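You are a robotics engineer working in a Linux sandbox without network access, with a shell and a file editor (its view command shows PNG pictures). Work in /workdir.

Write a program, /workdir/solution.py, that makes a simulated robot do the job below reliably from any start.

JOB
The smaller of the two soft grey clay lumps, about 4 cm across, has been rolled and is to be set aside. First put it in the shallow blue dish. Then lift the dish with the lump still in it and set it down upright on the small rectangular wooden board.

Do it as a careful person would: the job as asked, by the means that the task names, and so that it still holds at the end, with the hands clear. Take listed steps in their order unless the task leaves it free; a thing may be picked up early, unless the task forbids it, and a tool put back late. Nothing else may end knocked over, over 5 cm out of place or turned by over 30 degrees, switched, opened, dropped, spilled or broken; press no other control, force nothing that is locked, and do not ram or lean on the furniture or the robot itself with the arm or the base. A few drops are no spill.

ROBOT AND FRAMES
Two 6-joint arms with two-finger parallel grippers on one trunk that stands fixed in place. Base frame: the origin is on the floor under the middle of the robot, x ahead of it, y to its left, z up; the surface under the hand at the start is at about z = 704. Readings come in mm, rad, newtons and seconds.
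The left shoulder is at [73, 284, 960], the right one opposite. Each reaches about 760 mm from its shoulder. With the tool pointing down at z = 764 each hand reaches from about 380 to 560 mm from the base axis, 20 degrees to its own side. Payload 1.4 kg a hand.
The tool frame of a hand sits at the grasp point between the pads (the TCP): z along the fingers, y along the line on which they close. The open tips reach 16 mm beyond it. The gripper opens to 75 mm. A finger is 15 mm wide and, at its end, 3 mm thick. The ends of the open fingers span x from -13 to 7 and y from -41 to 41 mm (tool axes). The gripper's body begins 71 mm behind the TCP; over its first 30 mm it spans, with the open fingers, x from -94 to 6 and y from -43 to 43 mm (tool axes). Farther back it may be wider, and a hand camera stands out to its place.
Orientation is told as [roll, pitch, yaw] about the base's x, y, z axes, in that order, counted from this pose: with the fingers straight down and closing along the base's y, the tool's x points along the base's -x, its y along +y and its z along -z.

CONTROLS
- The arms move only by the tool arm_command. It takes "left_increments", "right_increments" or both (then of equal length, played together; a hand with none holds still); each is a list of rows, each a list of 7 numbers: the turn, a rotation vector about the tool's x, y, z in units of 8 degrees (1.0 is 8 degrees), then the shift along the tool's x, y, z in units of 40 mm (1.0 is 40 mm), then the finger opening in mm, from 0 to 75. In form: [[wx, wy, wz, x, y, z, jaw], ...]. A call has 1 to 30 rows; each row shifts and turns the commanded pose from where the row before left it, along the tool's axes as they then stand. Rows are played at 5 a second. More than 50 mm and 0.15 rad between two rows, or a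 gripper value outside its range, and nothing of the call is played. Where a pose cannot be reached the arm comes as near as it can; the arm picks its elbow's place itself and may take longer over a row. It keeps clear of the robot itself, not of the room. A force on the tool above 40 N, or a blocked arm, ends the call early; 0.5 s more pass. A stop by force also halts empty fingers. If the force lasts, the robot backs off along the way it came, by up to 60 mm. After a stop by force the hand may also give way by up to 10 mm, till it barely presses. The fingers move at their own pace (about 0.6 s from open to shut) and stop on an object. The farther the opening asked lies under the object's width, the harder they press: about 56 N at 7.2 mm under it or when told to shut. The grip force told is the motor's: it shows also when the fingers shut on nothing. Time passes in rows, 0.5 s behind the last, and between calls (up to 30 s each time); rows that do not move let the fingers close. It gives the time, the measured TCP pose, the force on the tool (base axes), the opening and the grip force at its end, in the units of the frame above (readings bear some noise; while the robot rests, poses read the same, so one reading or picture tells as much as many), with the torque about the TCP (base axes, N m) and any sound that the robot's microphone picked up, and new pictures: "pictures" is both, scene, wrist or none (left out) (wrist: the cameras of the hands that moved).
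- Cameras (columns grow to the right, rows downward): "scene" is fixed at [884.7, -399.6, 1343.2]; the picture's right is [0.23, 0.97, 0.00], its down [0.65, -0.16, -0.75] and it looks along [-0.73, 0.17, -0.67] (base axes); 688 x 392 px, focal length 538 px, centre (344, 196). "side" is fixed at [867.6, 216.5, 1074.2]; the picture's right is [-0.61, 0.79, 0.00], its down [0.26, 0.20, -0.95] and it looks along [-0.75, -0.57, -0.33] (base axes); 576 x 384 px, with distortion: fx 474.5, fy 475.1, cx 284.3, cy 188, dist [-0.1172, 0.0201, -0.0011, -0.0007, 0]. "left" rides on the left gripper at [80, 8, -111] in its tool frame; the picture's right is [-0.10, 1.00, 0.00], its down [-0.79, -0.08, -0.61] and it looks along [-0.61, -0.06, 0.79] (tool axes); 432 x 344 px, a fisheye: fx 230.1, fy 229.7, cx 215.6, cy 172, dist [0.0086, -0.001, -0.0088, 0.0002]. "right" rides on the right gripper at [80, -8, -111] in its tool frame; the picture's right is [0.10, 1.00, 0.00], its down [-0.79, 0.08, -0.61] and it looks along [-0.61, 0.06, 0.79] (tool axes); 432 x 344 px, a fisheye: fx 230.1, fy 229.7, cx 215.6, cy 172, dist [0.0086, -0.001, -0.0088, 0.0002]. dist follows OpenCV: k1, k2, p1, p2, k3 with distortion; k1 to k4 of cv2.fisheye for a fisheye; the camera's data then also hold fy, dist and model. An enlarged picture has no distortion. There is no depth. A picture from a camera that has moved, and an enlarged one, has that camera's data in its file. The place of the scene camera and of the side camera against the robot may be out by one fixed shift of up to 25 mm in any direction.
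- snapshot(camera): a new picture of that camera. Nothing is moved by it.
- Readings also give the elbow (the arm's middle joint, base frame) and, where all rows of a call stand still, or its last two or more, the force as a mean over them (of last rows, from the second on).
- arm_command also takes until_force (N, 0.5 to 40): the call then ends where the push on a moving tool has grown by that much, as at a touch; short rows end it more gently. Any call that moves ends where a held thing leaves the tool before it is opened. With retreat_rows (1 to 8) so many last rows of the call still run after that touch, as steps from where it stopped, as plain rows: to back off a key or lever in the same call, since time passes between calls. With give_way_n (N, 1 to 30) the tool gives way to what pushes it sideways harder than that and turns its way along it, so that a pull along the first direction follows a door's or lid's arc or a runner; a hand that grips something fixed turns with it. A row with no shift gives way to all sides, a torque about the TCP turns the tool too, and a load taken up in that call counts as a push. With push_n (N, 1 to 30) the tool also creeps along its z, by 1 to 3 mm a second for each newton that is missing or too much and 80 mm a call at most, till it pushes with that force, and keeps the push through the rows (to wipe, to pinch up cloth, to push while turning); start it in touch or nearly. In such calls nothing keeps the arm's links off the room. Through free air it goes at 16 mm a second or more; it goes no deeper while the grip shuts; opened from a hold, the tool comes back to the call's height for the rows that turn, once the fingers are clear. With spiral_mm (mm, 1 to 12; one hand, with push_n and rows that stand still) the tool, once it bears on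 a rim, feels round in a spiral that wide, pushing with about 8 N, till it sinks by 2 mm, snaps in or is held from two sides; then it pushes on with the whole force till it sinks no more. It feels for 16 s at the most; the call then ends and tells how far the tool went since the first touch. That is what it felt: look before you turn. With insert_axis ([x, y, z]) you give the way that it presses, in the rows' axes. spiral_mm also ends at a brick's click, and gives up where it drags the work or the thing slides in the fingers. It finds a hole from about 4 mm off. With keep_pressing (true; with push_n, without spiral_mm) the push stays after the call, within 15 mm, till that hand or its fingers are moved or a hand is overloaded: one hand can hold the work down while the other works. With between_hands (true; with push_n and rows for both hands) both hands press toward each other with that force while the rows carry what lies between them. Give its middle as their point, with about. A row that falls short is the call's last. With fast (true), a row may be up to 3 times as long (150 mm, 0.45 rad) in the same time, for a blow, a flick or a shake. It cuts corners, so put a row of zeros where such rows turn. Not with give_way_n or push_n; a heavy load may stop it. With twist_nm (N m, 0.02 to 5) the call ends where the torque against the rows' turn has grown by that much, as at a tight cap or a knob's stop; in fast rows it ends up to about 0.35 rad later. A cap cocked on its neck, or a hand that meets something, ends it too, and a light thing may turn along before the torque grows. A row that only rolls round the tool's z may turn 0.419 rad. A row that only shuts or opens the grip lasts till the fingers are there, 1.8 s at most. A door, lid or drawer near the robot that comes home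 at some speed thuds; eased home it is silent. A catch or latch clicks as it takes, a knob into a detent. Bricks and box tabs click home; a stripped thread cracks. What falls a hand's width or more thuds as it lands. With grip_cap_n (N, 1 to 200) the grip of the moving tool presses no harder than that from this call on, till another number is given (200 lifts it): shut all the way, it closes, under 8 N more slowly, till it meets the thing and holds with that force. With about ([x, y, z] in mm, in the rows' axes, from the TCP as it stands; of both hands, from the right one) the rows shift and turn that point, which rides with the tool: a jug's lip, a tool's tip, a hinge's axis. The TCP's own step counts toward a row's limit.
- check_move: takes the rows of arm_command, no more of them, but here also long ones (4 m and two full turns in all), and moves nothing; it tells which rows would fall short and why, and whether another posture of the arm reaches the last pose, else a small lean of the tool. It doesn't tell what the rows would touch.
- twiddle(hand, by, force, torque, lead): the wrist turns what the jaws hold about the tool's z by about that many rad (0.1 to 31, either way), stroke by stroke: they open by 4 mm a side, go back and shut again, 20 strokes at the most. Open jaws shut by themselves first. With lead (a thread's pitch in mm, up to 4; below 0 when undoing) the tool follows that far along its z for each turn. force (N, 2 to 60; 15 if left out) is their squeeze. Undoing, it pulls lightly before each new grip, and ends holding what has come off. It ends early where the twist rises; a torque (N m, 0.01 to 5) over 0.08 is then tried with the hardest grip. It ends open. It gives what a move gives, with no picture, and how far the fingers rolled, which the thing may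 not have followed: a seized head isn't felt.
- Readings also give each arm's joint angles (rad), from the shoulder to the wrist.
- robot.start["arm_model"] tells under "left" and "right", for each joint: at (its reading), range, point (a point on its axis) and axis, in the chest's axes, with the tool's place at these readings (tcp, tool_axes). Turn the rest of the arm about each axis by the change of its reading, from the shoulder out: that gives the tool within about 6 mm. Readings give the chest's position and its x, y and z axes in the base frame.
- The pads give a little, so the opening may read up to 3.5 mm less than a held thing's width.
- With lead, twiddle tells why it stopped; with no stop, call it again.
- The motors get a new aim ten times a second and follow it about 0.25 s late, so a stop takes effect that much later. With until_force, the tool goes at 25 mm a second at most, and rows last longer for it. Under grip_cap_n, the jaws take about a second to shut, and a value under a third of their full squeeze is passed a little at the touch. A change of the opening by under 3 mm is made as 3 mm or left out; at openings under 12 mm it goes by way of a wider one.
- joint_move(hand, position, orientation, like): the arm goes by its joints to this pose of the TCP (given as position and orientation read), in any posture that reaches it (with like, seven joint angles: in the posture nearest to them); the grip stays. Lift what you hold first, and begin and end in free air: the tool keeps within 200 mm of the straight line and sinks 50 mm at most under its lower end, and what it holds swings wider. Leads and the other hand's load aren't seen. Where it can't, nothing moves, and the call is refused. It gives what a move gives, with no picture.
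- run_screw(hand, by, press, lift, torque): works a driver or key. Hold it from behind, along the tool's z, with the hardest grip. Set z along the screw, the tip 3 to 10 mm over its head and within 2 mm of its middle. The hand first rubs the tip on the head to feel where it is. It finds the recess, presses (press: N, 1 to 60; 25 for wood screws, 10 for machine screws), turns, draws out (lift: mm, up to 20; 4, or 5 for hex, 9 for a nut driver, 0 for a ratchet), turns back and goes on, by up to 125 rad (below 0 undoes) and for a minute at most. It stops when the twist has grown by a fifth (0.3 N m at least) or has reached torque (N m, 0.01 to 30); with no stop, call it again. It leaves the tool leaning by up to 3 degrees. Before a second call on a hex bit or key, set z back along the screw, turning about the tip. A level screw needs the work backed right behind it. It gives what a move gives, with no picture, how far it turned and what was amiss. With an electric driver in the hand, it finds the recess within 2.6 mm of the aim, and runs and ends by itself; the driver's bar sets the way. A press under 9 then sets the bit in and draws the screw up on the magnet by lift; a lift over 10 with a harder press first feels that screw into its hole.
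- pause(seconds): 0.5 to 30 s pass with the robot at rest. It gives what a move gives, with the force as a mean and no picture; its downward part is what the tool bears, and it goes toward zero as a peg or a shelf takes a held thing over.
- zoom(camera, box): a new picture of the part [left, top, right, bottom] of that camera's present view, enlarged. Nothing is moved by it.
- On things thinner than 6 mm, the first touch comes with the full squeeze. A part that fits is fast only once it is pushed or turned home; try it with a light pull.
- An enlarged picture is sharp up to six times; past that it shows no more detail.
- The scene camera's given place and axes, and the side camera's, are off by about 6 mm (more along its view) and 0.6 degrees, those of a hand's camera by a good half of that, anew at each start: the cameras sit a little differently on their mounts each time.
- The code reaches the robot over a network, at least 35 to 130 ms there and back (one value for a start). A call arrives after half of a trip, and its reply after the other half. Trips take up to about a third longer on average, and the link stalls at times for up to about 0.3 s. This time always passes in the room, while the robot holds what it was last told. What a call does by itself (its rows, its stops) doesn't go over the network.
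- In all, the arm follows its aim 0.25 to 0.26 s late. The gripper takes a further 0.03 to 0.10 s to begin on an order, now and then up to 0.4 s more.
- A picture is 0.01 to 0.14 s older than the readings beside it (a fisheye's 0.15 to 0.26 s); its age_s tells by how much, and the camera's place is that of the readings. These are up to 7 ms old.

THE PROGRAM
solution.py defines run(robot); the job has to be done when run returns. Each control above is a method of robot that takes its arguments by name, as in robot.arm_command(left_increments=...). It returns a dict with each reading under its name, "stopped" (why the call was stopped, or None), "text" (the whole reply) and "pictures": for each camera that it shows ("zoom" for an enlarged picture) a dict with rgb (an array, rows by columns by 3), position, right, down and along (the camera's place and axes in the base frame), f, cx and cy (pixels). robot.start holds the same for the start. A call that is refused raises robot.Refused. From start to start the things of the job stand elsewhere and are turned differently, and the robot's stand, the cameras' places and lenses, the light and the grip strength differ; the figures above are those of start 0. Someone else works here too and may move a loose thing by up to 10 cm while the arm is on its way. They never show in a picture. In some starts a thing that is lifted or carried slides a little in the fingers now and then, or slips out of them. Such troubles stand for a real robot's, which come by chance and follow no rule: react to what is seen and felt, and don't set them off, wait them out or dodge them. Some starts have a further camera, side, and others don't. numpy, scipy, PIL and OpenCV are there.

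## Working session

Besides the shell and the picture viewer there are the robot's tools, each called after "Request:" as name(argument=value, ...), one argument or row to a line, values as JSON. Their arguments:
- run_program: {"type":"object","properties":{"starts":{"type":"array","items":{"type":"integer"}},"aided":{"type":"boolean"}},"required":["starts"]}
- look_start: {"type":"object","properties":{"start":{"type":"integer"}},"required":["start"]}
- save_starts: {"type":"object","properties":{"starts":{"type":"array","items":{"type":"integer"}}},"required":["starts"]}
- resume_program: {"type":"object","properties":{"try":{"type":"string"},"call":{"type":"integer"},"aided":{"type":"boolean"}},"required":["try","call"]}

Start 0 reads:
clock: 0.0
left_position: [273.5, -15.1, 893.5]
left_orientation: [-0.003, -0.011, -0.003]
left_force: [0.4, 0.1, -0.3]
left_ft_torque: [0.02, -0.02, 0.01]
left_width: 74.9
left_gripper_force: 0.1
left_joint angles: [0.888, 0.55, 0.0, 1.466, 1.117, 1.576, 0.885]
left_elbow: [160.0, 177.0, 1184.9]
right_position: [319.4, -375.0, 932.6]
right_orientation: [0.0, -0.01, 0.01]
right_force: [-0.1, -0.4, 0.7]
right_ft_torque: [0.01, 0.02, 0.03]
right_width: 74.9
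right_gripper_force: 0.1
right_joint angles: [-0.243, 0.161, 0.0, 1.84, 1.131, 1.569, -0.251]
right_elbow: [120.1, -314.9, 1220.9]
chest position: [0.1, -0.3, 960.0]
chest axes: [[1.0, 0.0, 0.0], [0.0, 1.0, 0.0], [0.0, 0.0, 1.0]]
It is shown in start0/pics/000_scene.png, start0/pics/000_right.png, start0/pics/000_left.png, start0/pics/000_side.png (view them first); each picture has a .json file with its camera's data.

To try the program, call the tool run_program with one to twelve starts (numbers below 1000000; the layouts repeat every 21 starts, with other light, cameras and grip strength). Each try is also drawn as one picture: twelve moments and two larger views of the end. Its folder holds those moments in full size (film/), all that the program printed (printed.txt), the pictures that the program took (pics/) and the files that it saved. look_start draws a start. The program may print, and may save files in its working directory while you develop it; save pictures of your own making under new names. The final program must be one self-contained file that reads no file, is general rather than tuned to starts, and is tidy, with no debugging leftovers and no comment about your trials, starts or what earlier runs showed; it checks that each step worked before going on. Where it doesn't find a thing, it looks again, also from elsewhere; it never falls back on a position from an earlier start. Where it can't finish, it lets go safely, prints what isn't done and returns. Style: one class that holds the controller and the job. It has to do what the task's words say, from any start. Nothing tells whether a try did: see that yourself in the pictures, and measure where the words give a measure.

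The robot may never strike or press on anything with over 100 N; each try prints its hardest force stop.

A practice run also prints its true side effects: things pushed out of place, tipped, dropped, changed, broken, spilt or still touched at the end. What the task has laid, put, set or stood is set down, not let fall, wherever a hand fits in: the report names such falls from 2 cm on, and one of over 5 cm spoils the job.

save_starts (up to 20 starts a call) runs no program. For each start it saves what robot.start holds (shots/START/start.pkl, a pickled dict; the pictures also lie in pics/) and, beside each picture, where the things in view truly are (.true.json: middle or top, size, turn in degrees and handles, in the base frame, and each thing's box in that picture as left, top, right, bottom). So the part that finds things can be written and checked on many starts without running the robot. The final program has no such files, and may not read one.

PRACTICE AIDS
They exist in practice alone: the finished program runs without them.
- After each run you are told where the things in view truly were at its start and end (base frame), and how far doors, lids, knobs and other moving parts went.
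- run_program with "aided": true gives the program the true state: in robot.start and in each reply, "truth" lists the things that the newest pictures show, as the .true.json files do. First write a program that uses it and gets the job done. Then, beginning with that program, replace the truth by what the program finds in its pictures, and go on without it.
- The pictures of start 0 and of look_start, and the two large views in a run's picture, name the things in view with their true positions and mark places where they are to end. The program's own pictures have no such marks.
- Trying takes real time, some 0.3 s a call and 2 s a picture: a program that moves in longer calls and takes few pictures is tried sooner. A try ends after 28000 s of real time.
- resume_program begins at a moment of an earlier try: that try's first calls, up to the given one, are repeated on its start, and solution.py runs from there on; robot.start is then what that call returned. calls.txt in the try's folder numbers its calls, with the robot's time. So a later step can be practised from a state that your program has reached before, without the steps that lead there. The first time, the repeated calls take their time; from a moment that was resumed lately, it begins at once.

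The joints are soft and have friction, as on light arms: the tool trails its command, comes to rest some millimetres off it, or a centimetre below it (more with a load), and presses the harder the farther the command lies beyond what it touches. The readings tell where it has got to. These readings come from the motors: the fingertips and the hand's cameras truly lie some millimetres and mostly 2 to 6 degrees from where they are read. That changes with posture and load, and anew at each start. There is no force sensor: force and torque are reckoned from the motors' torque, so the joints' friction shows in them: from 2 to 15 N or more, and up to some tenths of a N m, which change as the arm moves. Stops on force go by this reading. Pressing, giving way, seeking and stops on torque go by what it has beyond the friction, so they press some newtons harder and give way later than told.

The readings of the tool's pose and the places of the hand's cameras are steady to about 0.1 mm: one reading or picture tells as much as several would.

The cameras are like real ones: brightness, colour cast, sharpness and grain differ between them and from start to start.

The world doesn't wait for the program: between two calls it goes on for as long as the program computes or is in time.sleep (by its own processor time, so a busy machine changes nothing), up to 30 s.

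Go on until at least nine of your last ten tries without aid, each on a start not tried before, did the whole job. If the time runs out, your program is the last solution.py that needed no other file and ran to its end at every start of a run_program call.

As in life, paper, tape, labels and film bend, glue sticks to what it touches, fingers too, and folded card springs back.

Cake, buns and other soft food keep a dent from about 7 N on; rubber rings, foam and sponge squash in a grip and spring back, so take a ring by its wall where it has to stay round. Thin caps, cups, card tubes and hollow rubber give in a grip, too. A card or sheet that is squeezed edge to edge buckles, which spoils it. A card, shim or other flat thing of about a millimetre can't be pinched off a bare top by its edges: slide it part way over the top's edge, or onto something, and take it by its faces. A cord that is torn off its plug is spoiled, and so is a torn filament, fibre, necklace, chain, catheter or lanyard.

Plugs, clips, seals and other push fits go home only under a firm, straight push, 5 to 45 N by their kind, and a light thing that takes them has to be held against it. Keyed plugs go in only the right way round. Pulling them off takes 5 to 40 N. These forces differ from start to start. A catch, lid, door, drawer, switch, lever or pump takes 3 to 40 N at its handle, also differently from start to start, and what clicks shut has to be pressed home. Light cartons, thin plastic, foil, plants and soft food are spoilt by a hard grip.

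```bash
cd /workdir; ls -laR . | head -60; for f in start0/pics/*.json; do echo $f; cat $f; echo; done; nproc; python3 -V; python3 -c "import cv2, scipy, numpy; print(cv2.__version__, scipy.__version__, numpy.__version__)"; pip list 2>/dev/null
```

```text
.:
total 16
drwxr-xr-x  4 agent agent 4096 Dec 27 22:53 .
drwxr-xr-x 22 root  root  4096 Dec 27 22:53 ..
drwxr-xr-x  2 agent agent 4096 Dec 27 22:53 pics
drwxr-xr-x  3 agent agent 4096 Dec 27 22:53 start0

./pics:
total 8
drwxr-xr-x 2 agent agent 4096 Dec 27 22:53 .
drwxr-xr-x 4 agent agent 4096 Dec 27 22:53 ..

./start0:
total 12
drwxr-xr-x 3 agent agent 4096 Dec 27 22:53 .
drwxr-xr-x 4 agent agent 4096 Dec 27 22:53 ..
drwxr-xr-x 2 agent agent 4096 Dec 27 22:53 pics

./start0/pics:
total 1184
drwxr-xr-x 2 agent agent   4096 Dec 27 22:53 .
drwxr-xr-x 3 agent agent   4096 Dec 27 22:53 ..
-rw-r--r-- 1 agent agent    272 Jan  1  1970 000_left.json
-rw-r--r-- 1 agent agent 201906 Jan  1  1970 000_left.png
-rw-r--r-- 1 agent agent    271 Jan  1  1970 000_right.json
-rw-r--r-- 1 agent agent 222734 Jan  1  1970 000_right.png
-rw-r--r-- 1 agent agent    195 Jan  1  1970 000_scene.json
-rw-r--r-- 1 agent agent 450176 Jan  1  1970 000_scene.png
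-rw-r--r-- 1 agent agent    276 Jan  1  1970 000_side.json
-rw-r--r-- 1 agent agent 304755 Jan  1  1970 000_side.png
start0/pics/000_left.json
{"position": [192.0, -6.1, 1004.4], "right": [0.1009, 0.9949, -0.0019], "down": [0.7812, -0.0781, 0.6193], "along": [0.616, -0.0641, -0.7852], "f": 230.1, "cx": 215.6, "cy": 172.0, "fy": 229.7, "dist": [0.0086, -0.001, -0.0088, 0.0002], "model": "fisheye", "age_s": 0.194}
start0/pics/000_right.json
{"position": [237.6, -383.6, 1042.1], "right": [-0.1071, 0.9942, -0.0002], "down": [0.78, 0.0841, 0.6201], "along": [0.6165, 0.0663, -0.7845], "f": 230.1, "cx": 215.6, "cy": 172.0, "fy": 229.7, "dist": [0.0086, -0.001, -0.0088, 0.0002], "model": "fisheye", "age_s": 0.23}
start0/pics/000_scene.json
{"position": [884.7, -399.6, 1343.2], "right": [0.2335, 0.9724, 0.0], "down": [0.6474, -0.1555, -0.7461], "along": [-0.7255, 0.1742, -0.6658], "f": 538.5, "cx": 344.0, "cy": 196.0, "age_s": 0.03}
start0/pics/000_side.json
{"position": [867.6, 216.5, 1074.2], "right": [-0.6078, 0.7941, 0.0], "down": [0.2584, 0.1978, -0.9456], "along": [-0.7509, -0.5748, -0.3254], "f": 474.5, "cx": 284.3, "cy": 188.0, "fy": 475.1, "dist": [-0.1172, 0.0201, -0.0011, -0.0007, 0], "model": "radial", "age_s": 0.051}
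2
Python 3.13.15
4.12.0 1.16.1 2.3.5
```

View /workdir/start0/pics/000_scene.png

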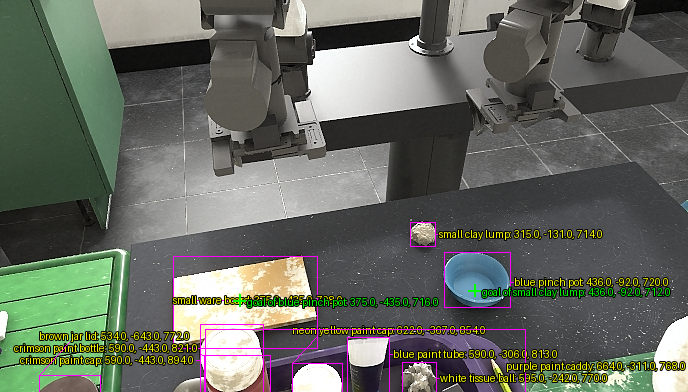

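View /workdir/start0/pics/000_right.png

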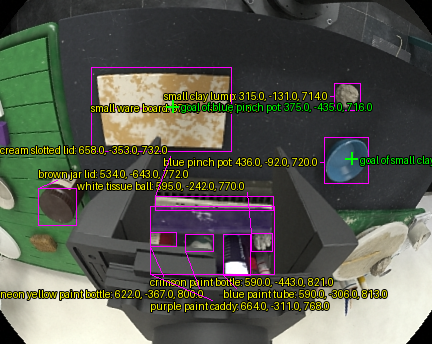

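View /workdir/start0/pics/000_left.png

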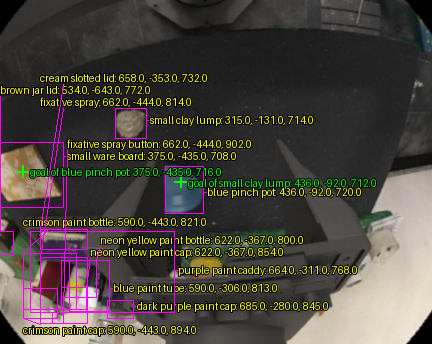

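View /workdir/start0/pics/000_side.png

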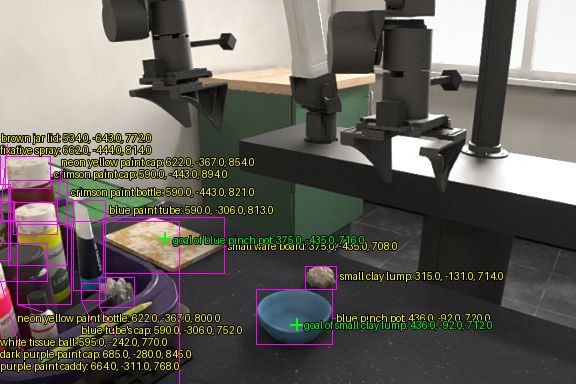

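Request:
save_starts(
  starts=[0,1,2,3,4,5,6,7,8,9,10,11,12,13,14,15,16,17,18,19],
)

```text
shots/0: start.pkl, pics/000_scene.true.json, pics/000_right.true.json, pics/000_left.true.json, pics/000_side.true.json
shots/1: start.pkl, pics/000_scene.true.json, pics/000_right.true.json, pics/000_left.true.json, pics/000_side.true.json
shots/2: start.pkl, pics/000_scene.true.json, pics/000_right.true.json, pics/000_left.true.json, pics/000_side.true.json
shots/3: start.pkl, pics/000_scene.true.json, pics/000_right.true.json, pics/000_left.true.json, pics/000_side.true.json
shots/4: start.pkl, pics/000_scene.true.json, pics/000_right.true.json, pics/000_left.true.json, pics/000_side.true.json
shots/5: start.pkl, pics/000_scene.true.json, pics/000_right.true.json, pics/000_left.true.json, pics/000_side.true.json
shots/6: start.pkl, pics/000_scene.true.json, pics/000_right.true.json, pics/000_left.true.json, pics/000_side.true.json
shots/7: start.pkl, pics/000_scene.true.json, pics/000_right.true.json, pics/000_left.true.json, pics/000_side.true.json
shots/8: start.pkl, pics/000_scene.true.json, pics/000_right.true.json, pics/000_left.true.json, pics/000_side.true.json
shots/9: start.pkl, pics/000_scene.true.json, pics/000_right.true.json, pics/000_left.true.json, pics/000_side.true.json
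shots/10: start.pkl, pics/000_scene.true.json, pics/000_right.true.json, pics/000_left.true.json, pics/000_side.true.json
shots/11: start.pkl, pics/000_scene.true.json, pics/000_right.true.json, pics/000_left.true.json, pics/000_side.true.json
shots/12: start.pkl, pics/000_scene.true.json, pics/000_right.true.json, pics/000_left.true.json, pics/000_side.true.json
shots/13: start.pkl, pics/000_scene.true.json, pics/000_right.true.json, pics/000_left.true.json, pics/000_side.true.json
shots/14: start.pkl, pics/000_scene.true.json, pics/000_right.true.json, pics/000_left.true.json, pics/000_side.true.json
shots/15: start.pkl, pics/000_scene.true.json, pics/000_right.true.json, pics/000_left.true.json, pics/000_side.true.json
shots/16: start.pkl, pics/000_scene.true.json, pics/000_right.true.json, pics/000_left.true.json, pics/000_side.true.json
shots/17: start.pkl, pics/000_scene.true.json, pics/000_right.true.json, pics/000_left.true.json, pics/000_side.true.json
shots/18: start.pkl, pics/000_scene.true.json, pics/000_right.true.json, pics/000_left.true.json, pics/000_side.true.json
shots/19: start.pkl, pics/000_scene.true.json, pics/000_right.true.json, pics/000_left.true.json, pics/000_side.true.json
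```

```bash
cd /workdir; ls -R shots/0 shots/1; cat shots/0/pics/000_scene.true.json; echo; python3 -c "
import pickle
s=pickle.load(open('shots/0/start.pkl','rb'))
for k,v in s.items():
    if k=='pictures':
        for c,p in v.items(): print(c,{a:(b if a!='rgb' else b.shape) for a,b in p.items()})
    else: print(k,repr(v))
"
```

```text
shots/0:
pics
start.pkl

shots/0/pics:
000_left.json
000_left.png
000_left.true.json
000_right.json
000_right.png
000_right.true.json
000_scene.json
000_scene.png
000_scene.true.json
000_side.json
000_side.png
000_side.true.json

shots/1:
pics
start.pkl

shots/1/pics:
000_left.json
000_left.png
000_left.true.json
000_right.json
000_right.png
000_right.true.json
000_scene.json
000_scene.png
000_scene.true.json
000_side.json
000_side.png
000_side.true.json
{"time_s": 0.0, "things": [{"name": "small clay lump", "centre": [315.0, -131.0, 714.0], "corners": [[330.0, -118.0, 712.0], [308.0, -110.0, 713.0], [300.0, -145.0, 705.0], [329.0, -148.0, 713.0]], "top_z": 730.0, "box": [410, 222, 435, 246]}, {"name": "blue pinch pot", "centre": [436.0, -92.0, 720.0], "size": [96.0, 91.0, 31.0], "yaw": 146.0, "tilt": 0, "foot_top_z": [704.0, 735.0], "box": [444, 252, 510, 307]}, {"name": "small ware board", "centre": [375.0, -435.0, 708.0], "size": [200.0, 120.0, 9.0], "yaw": -90.0, "tilt": 0, "foot_top_z": [704.0, 713.0], "box": [173, 256, 317, 348]}, {"name": "crimson paint cap", "centre": [590.0, -443.0, 894.0], "size": [56.0, 56.0, 30.0], "yaw": -90.0, "tilt": 0, "foot_top_z": [879.0, 909.0], "box": [200, 324, 263, 392]}, {"name": "crimson paint bottle", "centre": [590.0, -443.0, 821.0], "size": [60.0, 60.0, 165.0], "yaw": -90.0, "tilt": 0, "foot_top_z": [739.0, 904.0], "box": [204, 355, 270, 392]}, {"name": "blue paint tube", "centre": [590.0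, -306.0, 813.0], "size": [43.0, 30.0, 128.0], "yaw": -98.0, "tilt": 180, "foot_top_z": [749.0, 877.0], "box": [347, 337, 389, 392]}, {"name": "neon yellow paint cap", "centre": [622.0, -367.0, 854.0], "size": [49.0, 49.0, 24.0], "yaw": -90.0, "tilt": 0, "foot_top_z": [842.0, 866.0], "box": [292, 363, 342, 392]}, {"name": "neon yellow paint bottle", "centre": [622.0, -367.0, 800.0], "size": [52.0, 52.0, 122.0], "yaw": -90.0, "tilt": 0, "foot_top_z": [739.0, 861.0]}, {"name": "blue tube's cap", "centre": [590.0, -306.0, 752.0], "size": [31.0, 30.0, 25.0], "yaw": -98.0, "tilt": 180, "foot_top_z": [739.0, 764.0]}, {"name": "white tissue ball", "centre": [595.0, -242.0, 770.0], "size": [40.0, 42.0, 62.0], "yaw": -90.0, "tilt": 0, "foot_top_z": [739.0, 801.0], "box": [402, 362, 436, 392]}, {"name": "fixative spray button", "centre": [662.0, -444.0, 902.0], "handles": [[662.0, -444.0, 911.0]], "moves": "slides", "axis": [0.0, 0.0, -1.0], "now": -0.0, "shut_open": [0.0, 3.0]}, {"name": "fixative spray", "centre": [662.0, -444.0, 814.0], "size": [53.0, 53.0, 150.0], "yaw": -98.0, "tilt": 0, "foot_top_z": [739.0, 889.0]}, {"name": "brown jar lid", "centre": [534.0, -643.0, 772.0], "size": [77.0, 77.0, 14.0], "yaw": -90.0, "tilt": 0, "foot_top_z": [765.0, 779.0], "box": [39, 375, 100, 392]}, {"name": "dark purple paint cap", "centre": [685.0, -280.0, 845.0], "size": [54.0, 54.0, 17.0], "yaw": -90.0, "tilt": 0, "foot_top_z": [837.0, 854.0]}, {"name": "purple paint caddy", "centre": [664.0, -311.0, 768.0], "size": [344.0, 232.0, 64.0], "yaw": -90.0, "tilt": 0, "foot_top_z": [736.0, 800.0], "box": [205, 329, 525, 392]}, {"name": "cream slotted lid", "centre": [658.0, -353.0, 732.0], "size": [266.0, 236.0, 8.0], "yaw": -95.0, "tilt": 0, "foot_top_z": [728.0, 736.0]}]}
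stopped None
text 'clock: 0.0\nleft_position: [273.5, -15.1, 893.5]\nleft_orientation: [-0.003, -0.011, -0.003]\nleft_force: [0.4, 0.1, -0.3]\nleft_ft_torque: [0.02, -0.02, 0.01]\nleft_width: 74.9\nleft_gripper_force: 0.1\nleft_joint angles: [0.888, 0.55, 0.0, 1.466, 1.117, 1.576, 0.885]\nleft_elbow: [160.0, 177.0, 1184.9]\nright_position: [319.4, -375.0, 932.6]\nright_orientation: [0.0, -0.01, 0.01]\nright_force: [-0.1, -0.4, 0.7]\nright_ft_torque: [0.01, 0.02, 0.03]\nright_width: 74.9\nright_gripper_force: 0.1\nright_joint angles: [-0.243, 0.161, 0.0, 1.84, 1.131, 1.569, -0.251]\nright_elbow: [120.1, -314.9, 1220.9]\nchest position: [0.1, -0.3, 960.0]\nchest axes: [[1.0, 0.0, 0.0], [0.0, 1.0, 0.0], [0.0, 0.0, 1.0]]'
clock 0.0
left_position [273.5, -15.1, 893.5]
left_orientation [-0.003, -0.011, -0.003]
left_force [0.4, 0.1, -0.3]
left_ft_torque [0.02, -0.02, 0.01]
left_width 74.9
left_gripper_force 0.1
left_joint angles [0.888, 0.55, 0.0, 1.466, 1.117, 1.576, 0.885]
left_elbow [160.0, 177.0, 1184.9]
right_position [319.4, -375.0, 932.6]
right_orientation [0.0, -0.01, 0.01]
right_force [-0.1, -0.4, 0.7]
right_ft_torque [0.01, 0.02, 0.03]
right_width 74.9
right_gripper_force 0.1
right_joint angles [-0.243, 0.161, 0.0, 1.84, 1.131, 1.569, -0.251]
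right_elbow [120.1, -314.9, 1220.9]
chest position [0.1, -0.3, 960.0]
chest axes [[1.0, 0.0, 0.0], [0.0, 1.0, 0.0], [0.0, 0.0, 1.0]]
scene {'position': array([ 884.7, -399.6, 1343.2]), 'right': array([0.2335, 0.9724, 0.    ]), 'down': array([ 0.6474, -0.1555, -0.7461]), 'along': array([-0.7255,  0.1742, -0.6658]), 'f': 538.5, 'cx': 344.0, 'cy': 196.0, 'age_s': 0.03, 'rgb': (392, 688, 3)}
right {'position': array([ 237.6, -383.6, 1042.1]), 'right': array([-1.071e-01,  9.942e-01, -2.000e-04]), 'down': array([0.78  , 0.0841, 0.6201]), 'along': array([ 0.6165,  0.0663, -0.7845]), 'f': 230.1, 'cx': 215.6, 'cy': 172.0, 'fy': 229.7, 'dist': array([ 0.0086, -0.001 , -0.0088,  0.0002]), 'model': 'fisheye', 'age_s': 0.23, 'rgb': (344, 432, 3)}
left {'position': array([ 192. ,   -6.1, 1004.4]), 'right': array([ 0.1009,  0.9949, -0.0019]), 'down': array([ 0.7812, -0.0781,  0.6193]), 'along': array([ 0.616 , -0.0641, -0.7852]), 'f': 230.1, 'cx': 215.6, 'cy': 172.0, 'fy': 229.7, 'dist': array([ 0.0086, -0.001 , -0.0088,  0.0002]), 'model': 'fisheye', 'age_s': 0.194, 'rgb': (344, 432, 3)}
side {'position': array([ 867.6,  216.5, 1074.2]), 'right': array([-0.6078,  0.7941,  0.    ]), 'down': array([ 0.2584,  0.1978, -0.9456]), 'along': array([-0.7509, -0.5748, -0.3254]), 'f': 474.5, 'cx': 284.3, 'cy': 188.0, 'fy': 475.1, 'dist': array([-0.1172,  0.0201, -0.0011, -0.0007,  0.    ]), 'model': 'radial', 'age_s': 0.051, 'rgb': (384, 576, 3)}
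arm_model {'left': {'at': [0.88785, 0.54978, 0.0, 1.4652, 1.11771, 1.57603, 0.88418], 'range': [[-2.58309, 3.01942], [-1.53589, 2.05949], [0.0, 0.0], [0.03491, 3.05433], [-1.53589, 1.53589], [0.03491, 3.10669], [-2.05949, 2.05949]], 'point': [[60.0, 300.0, -40.9], [72.6, 284.5, 0.0], [72.6, 284.5, 0.0], [159.7, 177.5, 225.1], [315.6, -14.1, 174.0], [340.9, -45.3, 100.3], [316.3, -14.7, 64.7]], 'axis': [[0.0, 0.0, -1.0], [0.7757, 0.6311, 0.0], [0.0, 0.0, 0.0], [0.7757, 0.6311, 0.0], [0.7757, 0.6311, 0.0], [0.6311, -0.7756, 0.0088], [-0.0096, 0.0035, 0.9999]], 'slides': [False, False, False, False, False, False, False], 'tcp': [273.6, -15.0, -66.7], 'tool_axes': [[-0.9999, 0.0036, -0.0096], [0.0036, 1.0, -0.0035], [0.0096, -0.0035, -0.9999]]}, 'right': {'at': [-0.2419, 0.16005, 0.0, 1.83993, 1.13115, 1.56818, -0.25168], 'range': [[-2.58309, 3.01942], [-1.53589, 2.05949], [0.0, 0.0], [0.03491, 3.05433], [-1.53589, 1.53589], [0.03491, 3.10669], [-2.05949, 2.05949]], 'point': [[60.0, -300.0, -40.9], [79.4, -304.8, 0.0], [79.4, -304.8, 0.0], [120.3, -314.8, 260.6], [360.8, -374.2, 213.2], [399.9, -383.9, 139.6], [361.9, -374.4, 103.9]], 'axis': [[0.0, 0.0, 1.0], [0.2396, 0.9709, 0.0], [0.0, 0.0, 0.0], [0.2396, 0.9709, 0.0], [0.2396, 0.9709, 0.0], [-0.9708, 0.2396, -0.0104], [0.0107, 0.0, -0.9999]], 'slides': [False, False, False, False, False, False, False], 'tcp': [319.3, -374.8, -27.5], 'tool_axes': [[-0.9999, -0.0098, -0.0107], [-0.0098, 1.0, -0.0001], [0.0107, 0.0, -0.9999]]}}
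```

Request:
save_starts(
  starts=[20,21,22,23,24,25,26,27,28,29,30,31,32,33,34,35,36,37,38,39],
)

```text
shots/20: start.pkl, pics/000_scene.true.json, pics/000_right.true.json, pics/000_left.true.json, pics/000_side.true.json
shots/21: start.pkl, pics/000_scene.true.json, pics/000_right.true.json, pics/000_left.true.json, pics/000_side.true.json
shots/22: start.pkl, pics/000_scene.true.json, pics/000_right.true.json, pics/000_left.true.json, pics/000_side.true.json
shots/23: start.pkl, pics/000_scene.true.json, pics/000_right.true.json, pics/000_left.true.json, pics/000_side.true.json
shots/24: start.pkl, pics/000_scene.true.json, pics/000_right.true.json, pics/000_left.true.json, pics/000_side.true.json
shots/25: start.pkl, pics/000_scene.true.json, pics/000_right.true.json, pics/000_left.true.json, pics/000_side.true.json
shots/26: start.pkl, pics/000_scene.true.json, pics/000_right.true.json, pics/000_left.true.json, pics/000_side.true.json
shots/27: start.pkl, pics/000_scene.true.json, pics/000_right.true.json, pics/000_left.true.json, pics/000_side.true.json
shots/28: start.pkl, pics/000_scene.true.json, pics/000_right.true.json, pics/000_left.true.json, pics/000_side.true.json
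shots/29: start.pkl, pics/000_scene.true.json, pics/000_right.true.json, pics/000_left.true.json, pics/000_side.true.json
shots/30: start.pkl, pics/000_scene.true.json, pics/000_right.true.json, pics/000_left.true.json, pics/000_side.true.json
shots/31: start.pkl, pics/000_scene.true.json, pics/000_right.true.json, pics/000_left.true.json, pics/000_side.true.json
shots/32: start.pkl, pics/000_scene.true.json, pics/000_right.true.json, pics/000_left.true.json, pics/000_side.true.json
shots/33: start.pkl, pics/000_scene.true.json, pics/000_right.true.json, pics/000_left.true.json, pics/000_side.true.json
shots/34: start.pkl, pics/000_scene.true.json, pics/000_right.true.json, pics/000_left.true.json, pics/000_side.true.json
shots/35: start.pkl, pics/000_scene.true.json, pics/000_right.true.json, pics/000_left.true.json, pics/000_side.true.json
shots/36: start.pkl, pics/000_scene.true.json, pics/000_right.true.json, pics/000_left.true.json, pics/000_side.true.json
shots/37: start.pkl, pics/000_scene.true.json, pics/000_right.true.json, pics/000_left.true.json, pics/000_side.true.json
shots/38: start.pkl, pics/000_scene.true.json, pics/000_right.true.json, pics/000_left.true.json, pics/000_side.true.json
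shots/39: start.pkl, pics/000_scene.true.json, pics/000_right.true.json, pics/000_left.true.json, pics/000_side.true.json
```

```bash
cd /workdir; mkdir -p tools view; cat > tools/summ.py <<'E'
import pickle,json,glob,sys,os
for i in range(40):
    s=pickle.load(open(f'shots/{i}/start.pkl','rb'))
    T={}
    for f in glob.glob(f'shots/{i}/pics/*.true.json'):
        for t in json.load(open(f))['things']: T.setdefault(t['name'],t)
    print(i,list(s['pictures']),'L',s['left_position'],'R',s['right_position'],'chest',s['chest position'], 'scene',s['pictures']['scene']['position'])
    for n,t in T.items():
        if 'clay' in n or 'pinch' in n or 'ware' in n or 'caddy' in n:
            print('     ',n,t['centre'],t.get('size'),t.get('yaw'),t.get('foot_top_z'),t.get('top_z'))
E
python3 tools/summ.py
```

```text
0 ['scene', 'right', 'left', 'side'] L [273.5, -15.1, 893.5] R [319.4, -375.0, 932.6] chest [0.1, -0.3, 960.0] scene [ 884.7 -399.6 1343.2]
      small clay lump [315.0, -131.0, 714.0] None None None 730.0
      blue pinch pot [436.0, -92.0, 720.0] [96.0, 91.0, 31.0] 146.0 [704.0, 735.0] None
      small ware board [375.0, -435.0, 708.0] [200.0, 120.0, 9.0] -90.0 [704.0, 713.0] None
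      purple paint caddy [664.0, -311.0, 768.0] [344.0, 232.0, 64.0] -90.0 [736.0, 800.0] None
1 ['scene', 'right', 'left', 'side'] L [330.8, 35.2, 893.1] R [354.6, -349.6, 946.1] chest [-0.1, -0.1, 960.0] scene [  68.9 -851.5 1254. ]
      small clay lump [315.0, -81.0, 714.0] None None None 730.0
      blue pinch pot [475.0, -53.0, 720.0] [96.0, 91.0, 31.0] 75.0 [704.0, 735.0] None
      small ware board [375.0, -415.0, 708.0] [200.0, 120.0, 9.0] -90.0 [704.0, 713.0] None
      purple paint caddy [664.0, -261.0, 768.0] [344.0, 232.0, 64.0] -90.0 [736.0, 800.0] None
2 ['scene', 'right', 'left', 'side'] L [273.3, -16.4, 893.2] R [334.3, -341.5, 932.2] chest [-0.1, 0.0, 959.8] scene [ 857.1 -108.2 1378.7]
      small clay lump [315.0, -181.0, 714.0] None None None 730.0
      blue pinch pot [497.0, -61.0, 720.0] [96.0, 91.0, 31.0] 122.0 [704.0, 735.0] None
      small ware board [375.0, -384.0, 708.0] [200.0, 120.0, 9.0] -90.0 [704.0, 713.0] None
      purple paint caddy [664.0, -361.0, 768.0] [344.0, 232.0, 64.0] -90.0 [736.0, 800.0] None
3 ['scene', 'right', 'left', 'side'] L [273.5, -11.9, 893.3] R [349.8, -439.2, 936.9] chest [-0.0, 0.1, 960.0] scene [ 567.2 -680.6 1429.3]
      small clay lump [315.0, -81.0, 714.0] None None None 730.0
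      blue pinch pot [409.0, -110.0, 720.0] [96.0, 91.0, 31.0] 23.0 [704.0, 735.0] None
      small ware board [375.0, -410.0, 708.0] [200.0, 120.0, 9.0] -90.0 [704.0, 713.0] None
4 ['scene', 'right', 'left', 'side'] L [273.4, -8.6, 893.0] R [276.9, -375.6, 979.6] chest [0.1, -0.0, 959.9] scene [ 912.2 -589.4 1299.8]
      small clay lump [365.0, -181.0, 714.0] None None None 730.0
      blue pinch pot [462.0, -180.0, 720.0] [96.0, 91.0, 31.0] -71.0 [704.0, 735.0] None
      small ware board [425.0, -478.0, 708.0] [200.0, 120.0, 9.0] -90.0 [704.0, 713.0] None
5 ['scene', 'right', 'left', 'side'] L [272.9, -20.1, 914.0] R [316.7, -438.2, 976.4] chest [0.0, 0.2, 959.9] scene [ 755.2 -450.2 1364.2]
      small clay lump [265.0, -131.0, 714.0] None None None 730.0
      blue pinch pot [277.0, -56.0, 720.0] [96.0, 91.0, 31.0] -4.0 [704.0, 735.0] None
      small ware board [325.0, -368.0, 708.0] [200.0, 120.0, 9.0] -90.0 [704.0, 713.0] None
      purple paint caddy [614.0, -311.0, 768.0] [344.0, 232.0, 64.0] -90.0 [736.0, 800.0] None
6 ['scene', 'right', 'left', 'side'] L [271.3, 25.4, 949.2] R [274.7, -281.5, 977.4] chest [-0.1, 0.1, 959.9] scene [ 712.7 -379.8 1493.3]
      small clay lump [315.0, -131.0, 714.0] None None None 730.0
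      blue pinch pot [383.0, -44.0, 720.0] [96.0, 91.0, 31.0] 57.0 [704.0, 735.0] None
      small ware board [375.0, -401.0, 708.0] [200.0, 120.0, 9.0] -90.0 [704.0, 713.0] None
      purple paint caddy [664.0, -311.0, 768.0] [344.0, 232.0, 64.0] -90.0 [736.0, 800.0] None
7 ['scene', 'right', 'left', 'side'] L [271.6, 31.5, 920.1] R [310.2, -242.9, 951.4] chest [-0.1, -0.0, 960.0] scene [ 623.1  290.2 1346. ]
      small clay lump [265.0, -131.0, 714.0] None None None 730.0
      blue pinch pot [430.0, 9.0, 720.0] [96.0, 91.0, 31.0] 29.0 [704.0, 735.0] None
      small ware board [325.0, -351.0, 708.0] [200.0, 120.0, 9.0] -90.0 [704.0, 713.0] None
8 ['scene', 'right', 'left', 'side'] L [272.7, 22.3, 963.0] R [307.8, -246.5, 976.2] chest [0.0, -0.1, 960.1] scene [ 761.5  214.2 1324.4]
      small clay lump [315.0, -131.0, 714.0] None None None 730.0
      blue pinch pot [440.0, 18.0, 720.0] [96.0, 91.0, 31.0] 161.0 [704.0, 735.0] None
      small ware board [375.0, -334.0, 708.0] [200.0, 120.0, 9.0] -90.0 [704.0, 713.0] None
      purple paint caddy [664.0, -311.0, 768.0] [344.0, 232.0, 64.0] -90.0 [736.0, 800.0] None
9 ['scene', 'right', 'left', 'side'] L [273.2, -10.7, 949.0] R [297.6, -374.4, 1013.4] chest [0.1, -0.0, 960.1] scene [ 627.5  117.2 1436.3]
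      small clay lump [265.0, -181.0, 714.0] None None None 730.0
      blue pinch pot [444.0, -86.0, 720.0] [96.0, 91.0, 31.0] 152.0 [704.0, 735.0] None
      small ware board [325.0, -413.0, 708.0] [200.0, 120.0, 9.0] -90.0 [704.0, 713.0] None
      purple paint caddy [614.0, -361.0, 768.0] [344.0, 232.0, 64.0] -90.0 [736.0, 800.0] None
10 ['scene', 'right', 'left', 'side'] L [270.7, -40.7, 893.1] R [328.6, -360.7, 933.7] chest [0.1, 0.1, 959.9] scene [ 777.5 -655.9 1330.8]
      small clay lump [365.0, -131.0, 714.0] None None None 730.0
      blue pinch pot [463.0, -178.0, 720.0] [96.0, 91.0, 31.0] 148.0 [704.0, 735.0] None
      small ware board [425.0, -412.0, 708.0] [200.0, 120.0, 9.0] -90.0 [704.0, 713.0] None
      purple paint caddy [714.0, -311.0, 768.0] [344.0, 232.0, 64.0] -90.0 [736.0, 800.0] None
11 ['scene', 'right', 'left', 'side'] L [271.6, 16.2, 893.0] R [306.6, -313.4, 936.6] chest [0.1, 0.2, 960.0] scene [ 676.5 -561.  1414.6]
      small clay lump [315.0, -81.0, 714.0] None None None 730.0
      blue pinch pot [463.0, -23.0, 720.0] [96.0, 91.0, 31.0] 42.0 [704.0, 735.0] None
      small ware board [375.0, -364.0, 708.0] [200.0, 120.0, 9.0] -90.0 [704.0, 713.0] None
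      purple paint caddy [664.0, -261.0, 768.0] [344.0, 232.0, 64.0] -90.0 [736.0, 800.0] None
12 ['scene', 'right', 'left', 'side'] L [332.3, 44.2, 892.1] R [318.7, -234.4, 964.7] chest [-0.2, 0.0, 960.0] scene [ 731.7 -365.5 1457.1]
      small clay lump [315.0, -81.0, 714.0] None None None 730.0
      blue pinch pot [450.0, 33.0, 720.0] [96.0, 91.0, 31.0] 94.0 [704.0, 735.0] None
      small ware board [375.0, -336.0, 708.0] [200.0, 120.0, 9.0] -90.0 [704.0, 713.0] None
      purple paint caddy [664.0, -261.0, 768.0] [344.0, 232.0, 64.0] -90.0 [736.0, 800.0] None
13 ['scene', 'right', 'left', 'side'] L [274.0, -15.8, 893.1] R [290.0, -384.4, 947.9] chest [0.0, 0.0, 960.0] scene [-188.8 -668.2 1232.3]
      small clay lump [315.0, -181.0, 714.0] None None None 730.0
      blue pinch pot [492.0, -103.0, 720.0] [96.0, 91.0, 31.0] -97.0 [704.0, 735.0] None
      small ware board [375.0, -419.0, 708.0] [200.0, 120.0, 9.0] -90.0 [704.0, 713.0] None
      purple paint caddy [664.0, -361.0, 768.0] [344.0, 232.0, 64.0] -90.0 [736.0, 800.0] None
14 ['scene', 'right', 'left', 'side'] L [273.8, -12.4, 929.3] R [282.4, -312.4, 1016.9] chest [0.0, 0.1, 960.0] scene [-100.6 -666.  1382.8]
      small clay lump [315.0, -131.0, 714.0] None None None 730.0
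      blue pinch pot [412.0, -21.0, 720.0] [96.0, 91.0, 31.0] -100.0 [704.0, 735.0] None
      small ware board [375.0, -396.0, 708.0] [200.0, 120.0, 9.0] -90.0 [704.0, 713.0] None
15 ['scene', 'right', 'left', 'side'] L [273.5, -20.2, 893.5] R [342.2, -310.9, 980.7] chest [0.0, -0.0, 959.9] scene [ 675.6  -32.4 1457.1]
      small clay lump [265.0, -131.0, 714.0] None None None 730.0
      blue pinch pot [400.0, -64.0, 720.0] [96.0, 91.0, 31.0] 169.0 [704.0, 735.0] None
      small ware board [325.0, -360.0, 708.0] [200.0, 120.0, 9.0] -90.0 [704.0, 713.0] None
      purple paint caddy [614.0, -311.0, 768.0] [344.0, 232.0, 64.0] -90.0 [736.0, 800.0] None
16 ['scene', 'right', 'left', 'side'] L [273.7, -20.0, 942.1] R [286.9, -311.1, 972.0] chest [0.1, -0.1, 959.9] scene [ 912.5 -169.8 1317.3]
      small clay lump [365.0, -131.0, 714.0] None None None 730.0
      blue pinch pot [456.0, -105.0, 720.0] [96.0, 91.0, 31.0] -131.0 [704.0, 735.0] None
      small ware board [425.0, -363.0, 708.0] [200.0, 120.0, 9.0] -90.0 [704.0, 713.0] None
17 ['scene', 'right', 'left', 'side'] L [272.9, 15.9, 893.1] R [268.5, -285.6, 1015.1] chest [0.0, 0.2, 960.0] scene [ 853. -566. 1253.]
      small clay lump [315.0, -81.0, 714.0] None None None 730.0
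      blue pinch pot [425.0, -61.0, 720.0] [96.0, 91.0, 31.0] 135.0 [704.0, 735.0] None
      small ware board [375.0, -395.0, 708.0] [200.0, 120.0, 9.0] -90.0 [704.0, 713.0] None
18 ['scene', 'right', 'left', 'side'] L [270.4, -28.1, 920.5] R [266.3, -411.9, 971.5] chest [0.1, 0.0, 959.9] scene [ 646.5   64.1 1451.6]
      small clay lump [265.0, -181.0, 714.0] None None None 730.0
      blue pinch pot [340.0, -133.0, 720.0] [96.0, 91.0, 31.0] 39.0 [704.0, 735.0] None
      small ware board [325.0, -484.0, 708.0] [200.0, 120.0, 9.0] -90.0 [704.0, 713.0] None
      purple paint caddy [614.0, -361.0, 768.0] [344.0, 232.0, 64.0] -90.0 [736.0, 800.0] None
19 ['scene', 'right', 'left', 'side'] L [271.7, 22.5, 919.1] R [279.7, -326.7, 977.7] chest [0.1, -0.1, 960.1] scene [ 746.1 -141.6 1476.1]
      small clay lump [365.0, -131.0, 714.0] None None None 730.0
      blue pinch pot [450.0, -136.0, 720.0] [96.0, 91.0, 31.0] -17.0 [704.0, 735.0] None
      small ware board [425.0, -329.0, 708.0] [200.0, 120.0, 9.0] -90.0 [704.0, 713.0] None
20 ['scene', 'right', 'left', 'side'] L [272.1, 10.0, 954.8] R [330.0, -344.5, 985.5] chest [-0.1, 0.0, 960.0] scene [ 925.3 -484.9 1315.2]
      small clay lump [365.0, -131.0, 714.0] None None None 730.0
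      blue pinch pot [478.0, -76.0, 720.0] [96.0, 91.0, 31.0] -30.0 [704.0, 735.0] None
      small ware board [425.0, -433.0, 708.0] [200.0, 120.0, 9.0] -90.0 [704.0, 713.0] None
      purple paint caddy [714.0, -311.0, 768.0] [344.0, 232.0, 64.0] -90.0 [736.0, 800.0] None
21 ['scene', 'right', 'left', 'side'] L [273.6, -14.0, 893.3] R [318.6, -354.7, 929.3] chest [0.0, 0.1, 959.9] scene [ 860.6  343.4 1627.3]
      small clay lump [315.0, -131.0, 714.0] None None None 730.0
      blue pinch pot [436.0, -92.0, 720.0] [96.0, 91.0, 31.0] 146.0 [704.0, 735.0] None
      small ware board [375.0, -435.0, 708.0] [200.0, 120.0, 9.0] -90.0 [704.0, 713.0] None
      purple paint caddy [664.0, -311.0, 768.0] [344.0, 232.0, 64.0] -90.0 [736.0, 800.0] None
22 ['scene', 'right', 'left', 'side'] L [273.3, -2.9, 934.6] R [282.8, -274.7, 971.8] chest [0.0, 0.1, 960.1] scene [  28.5 -811.  1287.8]
      small clay lump [315.0, -81.0, 714.0] None None None 730.0
      blue pinch pot [475.0, -53.0, 720.0] [96.0, 91.0, 31.0] 75.0 [704.0, 735.0] None
      small ware board [375.0, -415.0, 708.0] [200.0, 120.0, 9.0] -90.0 [704.0, 713.0] None
      purple paint caddy [664.0, -261.0, 768.0] [344.0, 232.0, 64.0] -90.0 [736.0, 800.0] None
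23 ['scene', 'right', 'left', 'side'] L [271.3, 20.8, 931.4] R [252.9, -301.1, 1010.3] chest [-0.1, 0.1, 960.0] scene [ 859.8  131.2 1250.6]
      small clay lump [315.0, -181.0, 714.0] None None None 730.0
      blue pinch pot [497.0, -61.0, 720.0] [96.0, 91.0, 31.0] 122.0 [704.0, 735.0] None
      small ware board [375.0, -384.0, 708.0] [200.0, 120.0, 9.0] -90.0 [704.0, 713.0] None
24 ['scene', 'right', 'left', 'side'] L [273.5, -9.1, 953.2] R [286.8, -368.4, 941.7] chest [0.0, -0.0, 960.0] scene [ -97.8 -746.7 1303.5]
      small clay lump [315.0, -81.0, 714.0] None None None 730.0
      blue pinch pot [409.0, -110.0, 720.0] [96.0, 91.0, 31.0] 23.0 [704.0, 735.0] None
      small ware board [375.0, -410.0, 708.0] [200.0, 120.0, 9.0] -90.0 [704.0, 713.0] None
      purple paint caddy [664.0, -261.0, 768.0] [344.0, 232.0, 64.0] -90.0 [736.0, 800.0] None
25 ['scene', 'right', 'left', 'side'] L [268.6, -45.6, 894.4] R [237.9, -342.3, 937.0] chest [-0.1, 0.2, 960.1] scene [ 802.8 -761.  1272.4]
      small clay lump [365.0, -181.0, 714.0] None None None 730.0
      blue pinch pot [462.0, -180.0, 720.0] [96.0, 91.0, 31.0] -71.0 [704.0, 735.0] None
      small ware board [425.0, -478.0, 708.0] [200.0, 120.0, 9.0] -90.0 [704.0, 713.0] None
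26 ['scene', 'right', 'left', 'side'] L [271.8, -32.2, 893.4] R [327.4, -395.8, 948.9] chest [0.0, 0.0, 960.2] scene [  36.1 -813.3 1303. ]
      small clay lump [265.0, -131.0, 714.0] None None None 730.0
      blue pinch pot [277.0, -56.0, 720.0] [96.0, 91.0, 31.0] -4.0 [704.0, 735.0] None
      small ware board [325.0, -368.0, 708.0] [200.0, 120.0, 9.0] -90.0 [704.0, 713.0] None
      purple paint caddy [614.0, -311.0, 768.0] [344.0, 232.0, 64.0] -90.0 [736.0, 800.0] None
27 ['scene', 'right', 'left', 'side'] L [274.0, -1.6, 893.2] R [297.6, -257.1, 1013.5] chest [0.1, -0.2, 960.0] scene [ 469.6 -810.1 1341.4]
      small clay lump [315.0, -131.0, 714.0] None None None 730.0
      blue pinch pot [383.0, -44.0, 720.0] [96.0, 91.0, 31.0] 57.0 [704.0, 735.0] None
      small ware board [375.0, -401.0, 708.0] [200.0, 120.0, 9.0] -90.0 [704.0, 713.0] None
      purple paint caddy [664.0, -311.0, 768.0] [344.0, 232.0, 64.0] -90.0 [736.0, 800.0] None
28 ['scene', 'right', 'left', 'side'] L [332.1, 37.7, 893.8] R [326.5, -303.7, 956.4] chest [-0.1, 0.0, 960.0] scene [ 764.3 -343.9 1412.9]
      small clay lump [265.0, -131.0, 714.0] None None None 730.0
      blue pinch pot [430.0, 9.0, 720.0] [96.0, 91.0, 31.0] 29.0 [704.0, 735.0] None
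      small ware board [325.0, -351.0, 708.0] [200.0, 120.0, 9.0] -90.0 [704.0, 713.0] None
      purple paint caddy [614.0, -311.0, 768.0] [344.0, 232.0, 64.0] -90.0 [736.0, 800.0] None
29 ['scene', 'right', 'left', 'side'] L [330.4, 40.6, 893.1] R [349.6, -248.6, 964.6] chest [0.3, 0.1, 960.0] scene [ 711.5  161.2 1407.6]
      small clay lump [315.0, -131.0, 714.0] None None None 730.0
      blue pinch pot [440.0, 18.0, 720.0] [96.0, 91.0, 31.0] 161.0 [704.0, 735.0] None
      small ware board [375.0, -334.0, 708.0] [200.0, 120.0, 9.0] -90.0 [704.0, 713.0] None
      purple paint caddy [664.0, -311.0, 768.0] [344.0, 232.0, 64.0] -90.0 [736.0, 800.0] None
30 ['scene', 'right', 'left', 'side'] L [273.1, -14.1, 893.2] R [270.2, -287.0, 964.9] chest [0.1, -0.1, 960.1] scene [ 560.3 -640.5 1441.1]
      small clay lump [265.0, -181.0, 714.0] None None None 730.0
      blue pinch pot [444.0, -86.0, 720.0] [96.0, 91.0, 31.0] 152.0 [704.0, 735.0] None
      small ware board [325.0, -413.0, 708.0] [200.0, 120.0, 9.0] -90.0 [704.0, 713.0] None
      purple paint caddy [614.0, -361.0, 768.0] [344.0, 232.0, 64.0] -90.0 [736.0, 800.0] None
31 ['scene', 'right', 'left', 'side'] L [272.8, -23.8, 926.3] R [294.1, -300.8, 1000.9] chest [0.1, -0.1, 959.8] scene [  68.4 -820.5 1291.5]
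      small clay lump [365.0, -131.0, 714.0] None None None 730.0
      blue pinch pot [463.0, -178.0, 720.0] [96.0, 91.0, 31.0] 148.0 [704.0, 735.0] None
      small ware board [425.0, -412.0, 708.0] [200.0, 120.0, 9.0] -90.0 [704.0, 713.0] None
32 ['scene', 'right', 'left', 'side'] L [268.0, 44.5, 996.0] R [312.2, -240.6, 959.5] chest [-0.1, 0.1, 960.0] scene [ 904.6   56.  1239.1]
      small clay lump [315.0, -81.0, 714.0] None None None 730.0
      blue pinch pot [463.0, -23.0, 720.0] [96.0, 91.0, 31.0] 42.0 [704.0, 735.0] None
      small ware board [375.0, -364.0, 708.0] [200.0, 120.0, 9.0] -90.0 [704.0, 713.0] None
      purple paint caddy [664.0, -261.0, 768.0] [344.0, 232.0, 64.0] -90.0 [736.0, 800.0] None
33 ['scene', 'right', 'left', 'side'] L [328.1, 57.3, 893.2] R [366.9, -233.3, 925.2] chest [0.2, -0.0, 960.0] scene [ 664.1  266.1 1369.5]
      small clay lump [315.0, -81.0, 714.0] None None None 730.0
      blue pinch pot [450.0, 33.0, 720.0] [96.0, 91.0, 31.0] 94.0 [704.0, 735.0] None
      small ware board [375.0, -336.0, 708.0] [200.0, 120.0, 9.0] -90.0 [704.0, 713.0] None
      purple paint caddy [664.0, -261.0, 768.0] [344.0, 232.0, 64.0] -90.0 [736.0, 800.0] None
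34 ['scene', 'right', 'left', 'side'] L [274.0, -6.1, 950.0] R [266.5, -290.7, 972.0] chest [-0.1, -0.0, 959.9] scene [ 905.4 -450.7 1292. ]
      small clay lump [315.0, -181.0, 714.0] None None None 730.0
      blue pinch pot [492.0, -103.0, 720.0] [96.0, 91.0, 31.0] -97.0 [704.0, 735.0] None
      small ware board [375.0, -419.0, 708.0] [200.0, 120.0, 9.0] -90.0 [704.0, 713.0] None
35 ['scene', 'right', 'left', 'side'] L [272.7, 28.3, 921.6] R [351.7, -347.5, 966.8] chest [-0.1, -0.1, 960.0] scene [ 649.  -580.8 1448.9]
      small clay lump [315.0, -131.0, 714.0] None None None 730.0
      blue pinch pot [412.0, -21.0, 720.0] [96.0, 91.0, 31.0] -100.0 [704.0, 735.0] None
      small ware board [375.0, -396.0, 708.0] [200.0, 120.0, 9.0] -90.0 [704.0, 713.0] None
      purple paint caddy [664.0, -311.0, 768.0] [344.0, 232.0, 64.0] -90.0 [736.0, 800.0] None
36 ['scene', 'right', 'left', 'side'] L [273.1, 8.2, 939.7] R [281.8, -362.1, 973.7] chest [0.0, 0.0, 959.9] scene [ 593.8 -501.3 1463.2]
      small clay lump [265.0, -131.0, 714.0] None None None 730.0
      blue pinch pot [400.0, -64.0, 720.0] [96.0, 91.0, 31.0] 169.0 [704.0, 735.0] None
      small ware board [325.0, -360.0, 708.0] [200.0, 120.0, 9.0] -90.0 [704.0, 713.0] None
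      purple paint caddy [614.0, -311.0, 768.0] [344.0, 232.0, 64.0] -90.0 [736.0, 800.0] None
37 ['scene', 'right', 'left', 'side'] L [272.7, 1.9, 920.9] R [285.9, -337.1, 988.2] chest [-0.1, 0.1, 960.2] scene [ 967.2 -978.7 1991.5]
      small clay lump [365.0, -131.0, 714.0] None None None 730.0
      blue pinch pot [456.0, -105.0, 720.0] [96.0, 91.0, 31.0] -131.0 [704.0, 735.0] None
      small ware board [425.0, -363.0, 708.0] [200.0, 120.0, 9.0] -90.0 [704.0, 713.0] None
38 ['scene', 'right', 'left', 'side'] L [332.2, 30.7, 893.6] R [366.2, -420.9, 934.4] chest [-0.1, 0.1, 960.0] scene [-106.4 -736.6 1277.3]
      small clay lump [315.0, -81.0, 714.0] None None None 730.0
      blue pinch pot [425.0, -61.0, 720.0] [96.0, 91.0, 31.0] 135.0 [704.0, 735.0] None
      small ware board [375.0, -395.0, 708.0] [200.0, 120.0, 9.0] -90.0 [704.0, 713.0] None
39 ['scene', 'right', 'left', 'side'] L [273.1, -12.8, 893.4] R [268.7, -285.3, 954.3] chest [0.1, -0.0, 960.0] scene [ 667.2  196.2 1331. ]
      small clay lump [265.0, -181.0, 714.0] None None None 730.0
      blue pinch pot [340.0, -133.0, 720.0] [96.0, 91.0, 31.0] 39.0 [704.0, 735.0] None
      small ware board [325.0, -484.0, 708.0] [200.0, 120.0, 9.0] -90.0 [704.0, 713.0] None
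      purple paint caddy [614.0, -361.0, 768.0] [344.0, 232.0, 64.0] -90.0 [736.0, 800.0] None
```

```bash
cd /workdir; cat > tools/mont.py <<'E'
import pickle,cv2,numpy as np,sys
def mont(ims,cols):
    h=max(i.shape[0] for i in ims);w=max(i.shape[1] for i in ims)
    rows=(len(ims)+cols-1)//cols
    o=np.zeros((rows*h,cols*w,3),np.uint8)
    for k,i in enumerate(ims): o[k//cols*h:k//cols*h+i.shape[0],k%cols*w:k%cols*w+i.shape[1]]=i
    return o
if __name__=='__main__':
    cam=sys.argv[1];a,b=int(sys.argv[2]),int(sys.argv[3]);cols=int(sys.argv[4])
    ims=[]
    for i in range(a,b):
        s=pickle.load(open(f'shots/{i}/start.pkl','rb'))
        if cam not in s['pictures']: continue
        im=s['pictures'][cam]['rgb'][...,::-1].copy()
        cv2.putText(im,str(i),(5,25),0,0.8,(0,255,255),2);ims.append(im)
    cv2.imwrite(f'view/m_{cam}_{a}.png',mont(ims,cols))
E
python3 tools/mont.py scene 0 12 3; python3 tools/mont.py scene 12 24 3
```

```text
(no output)
```

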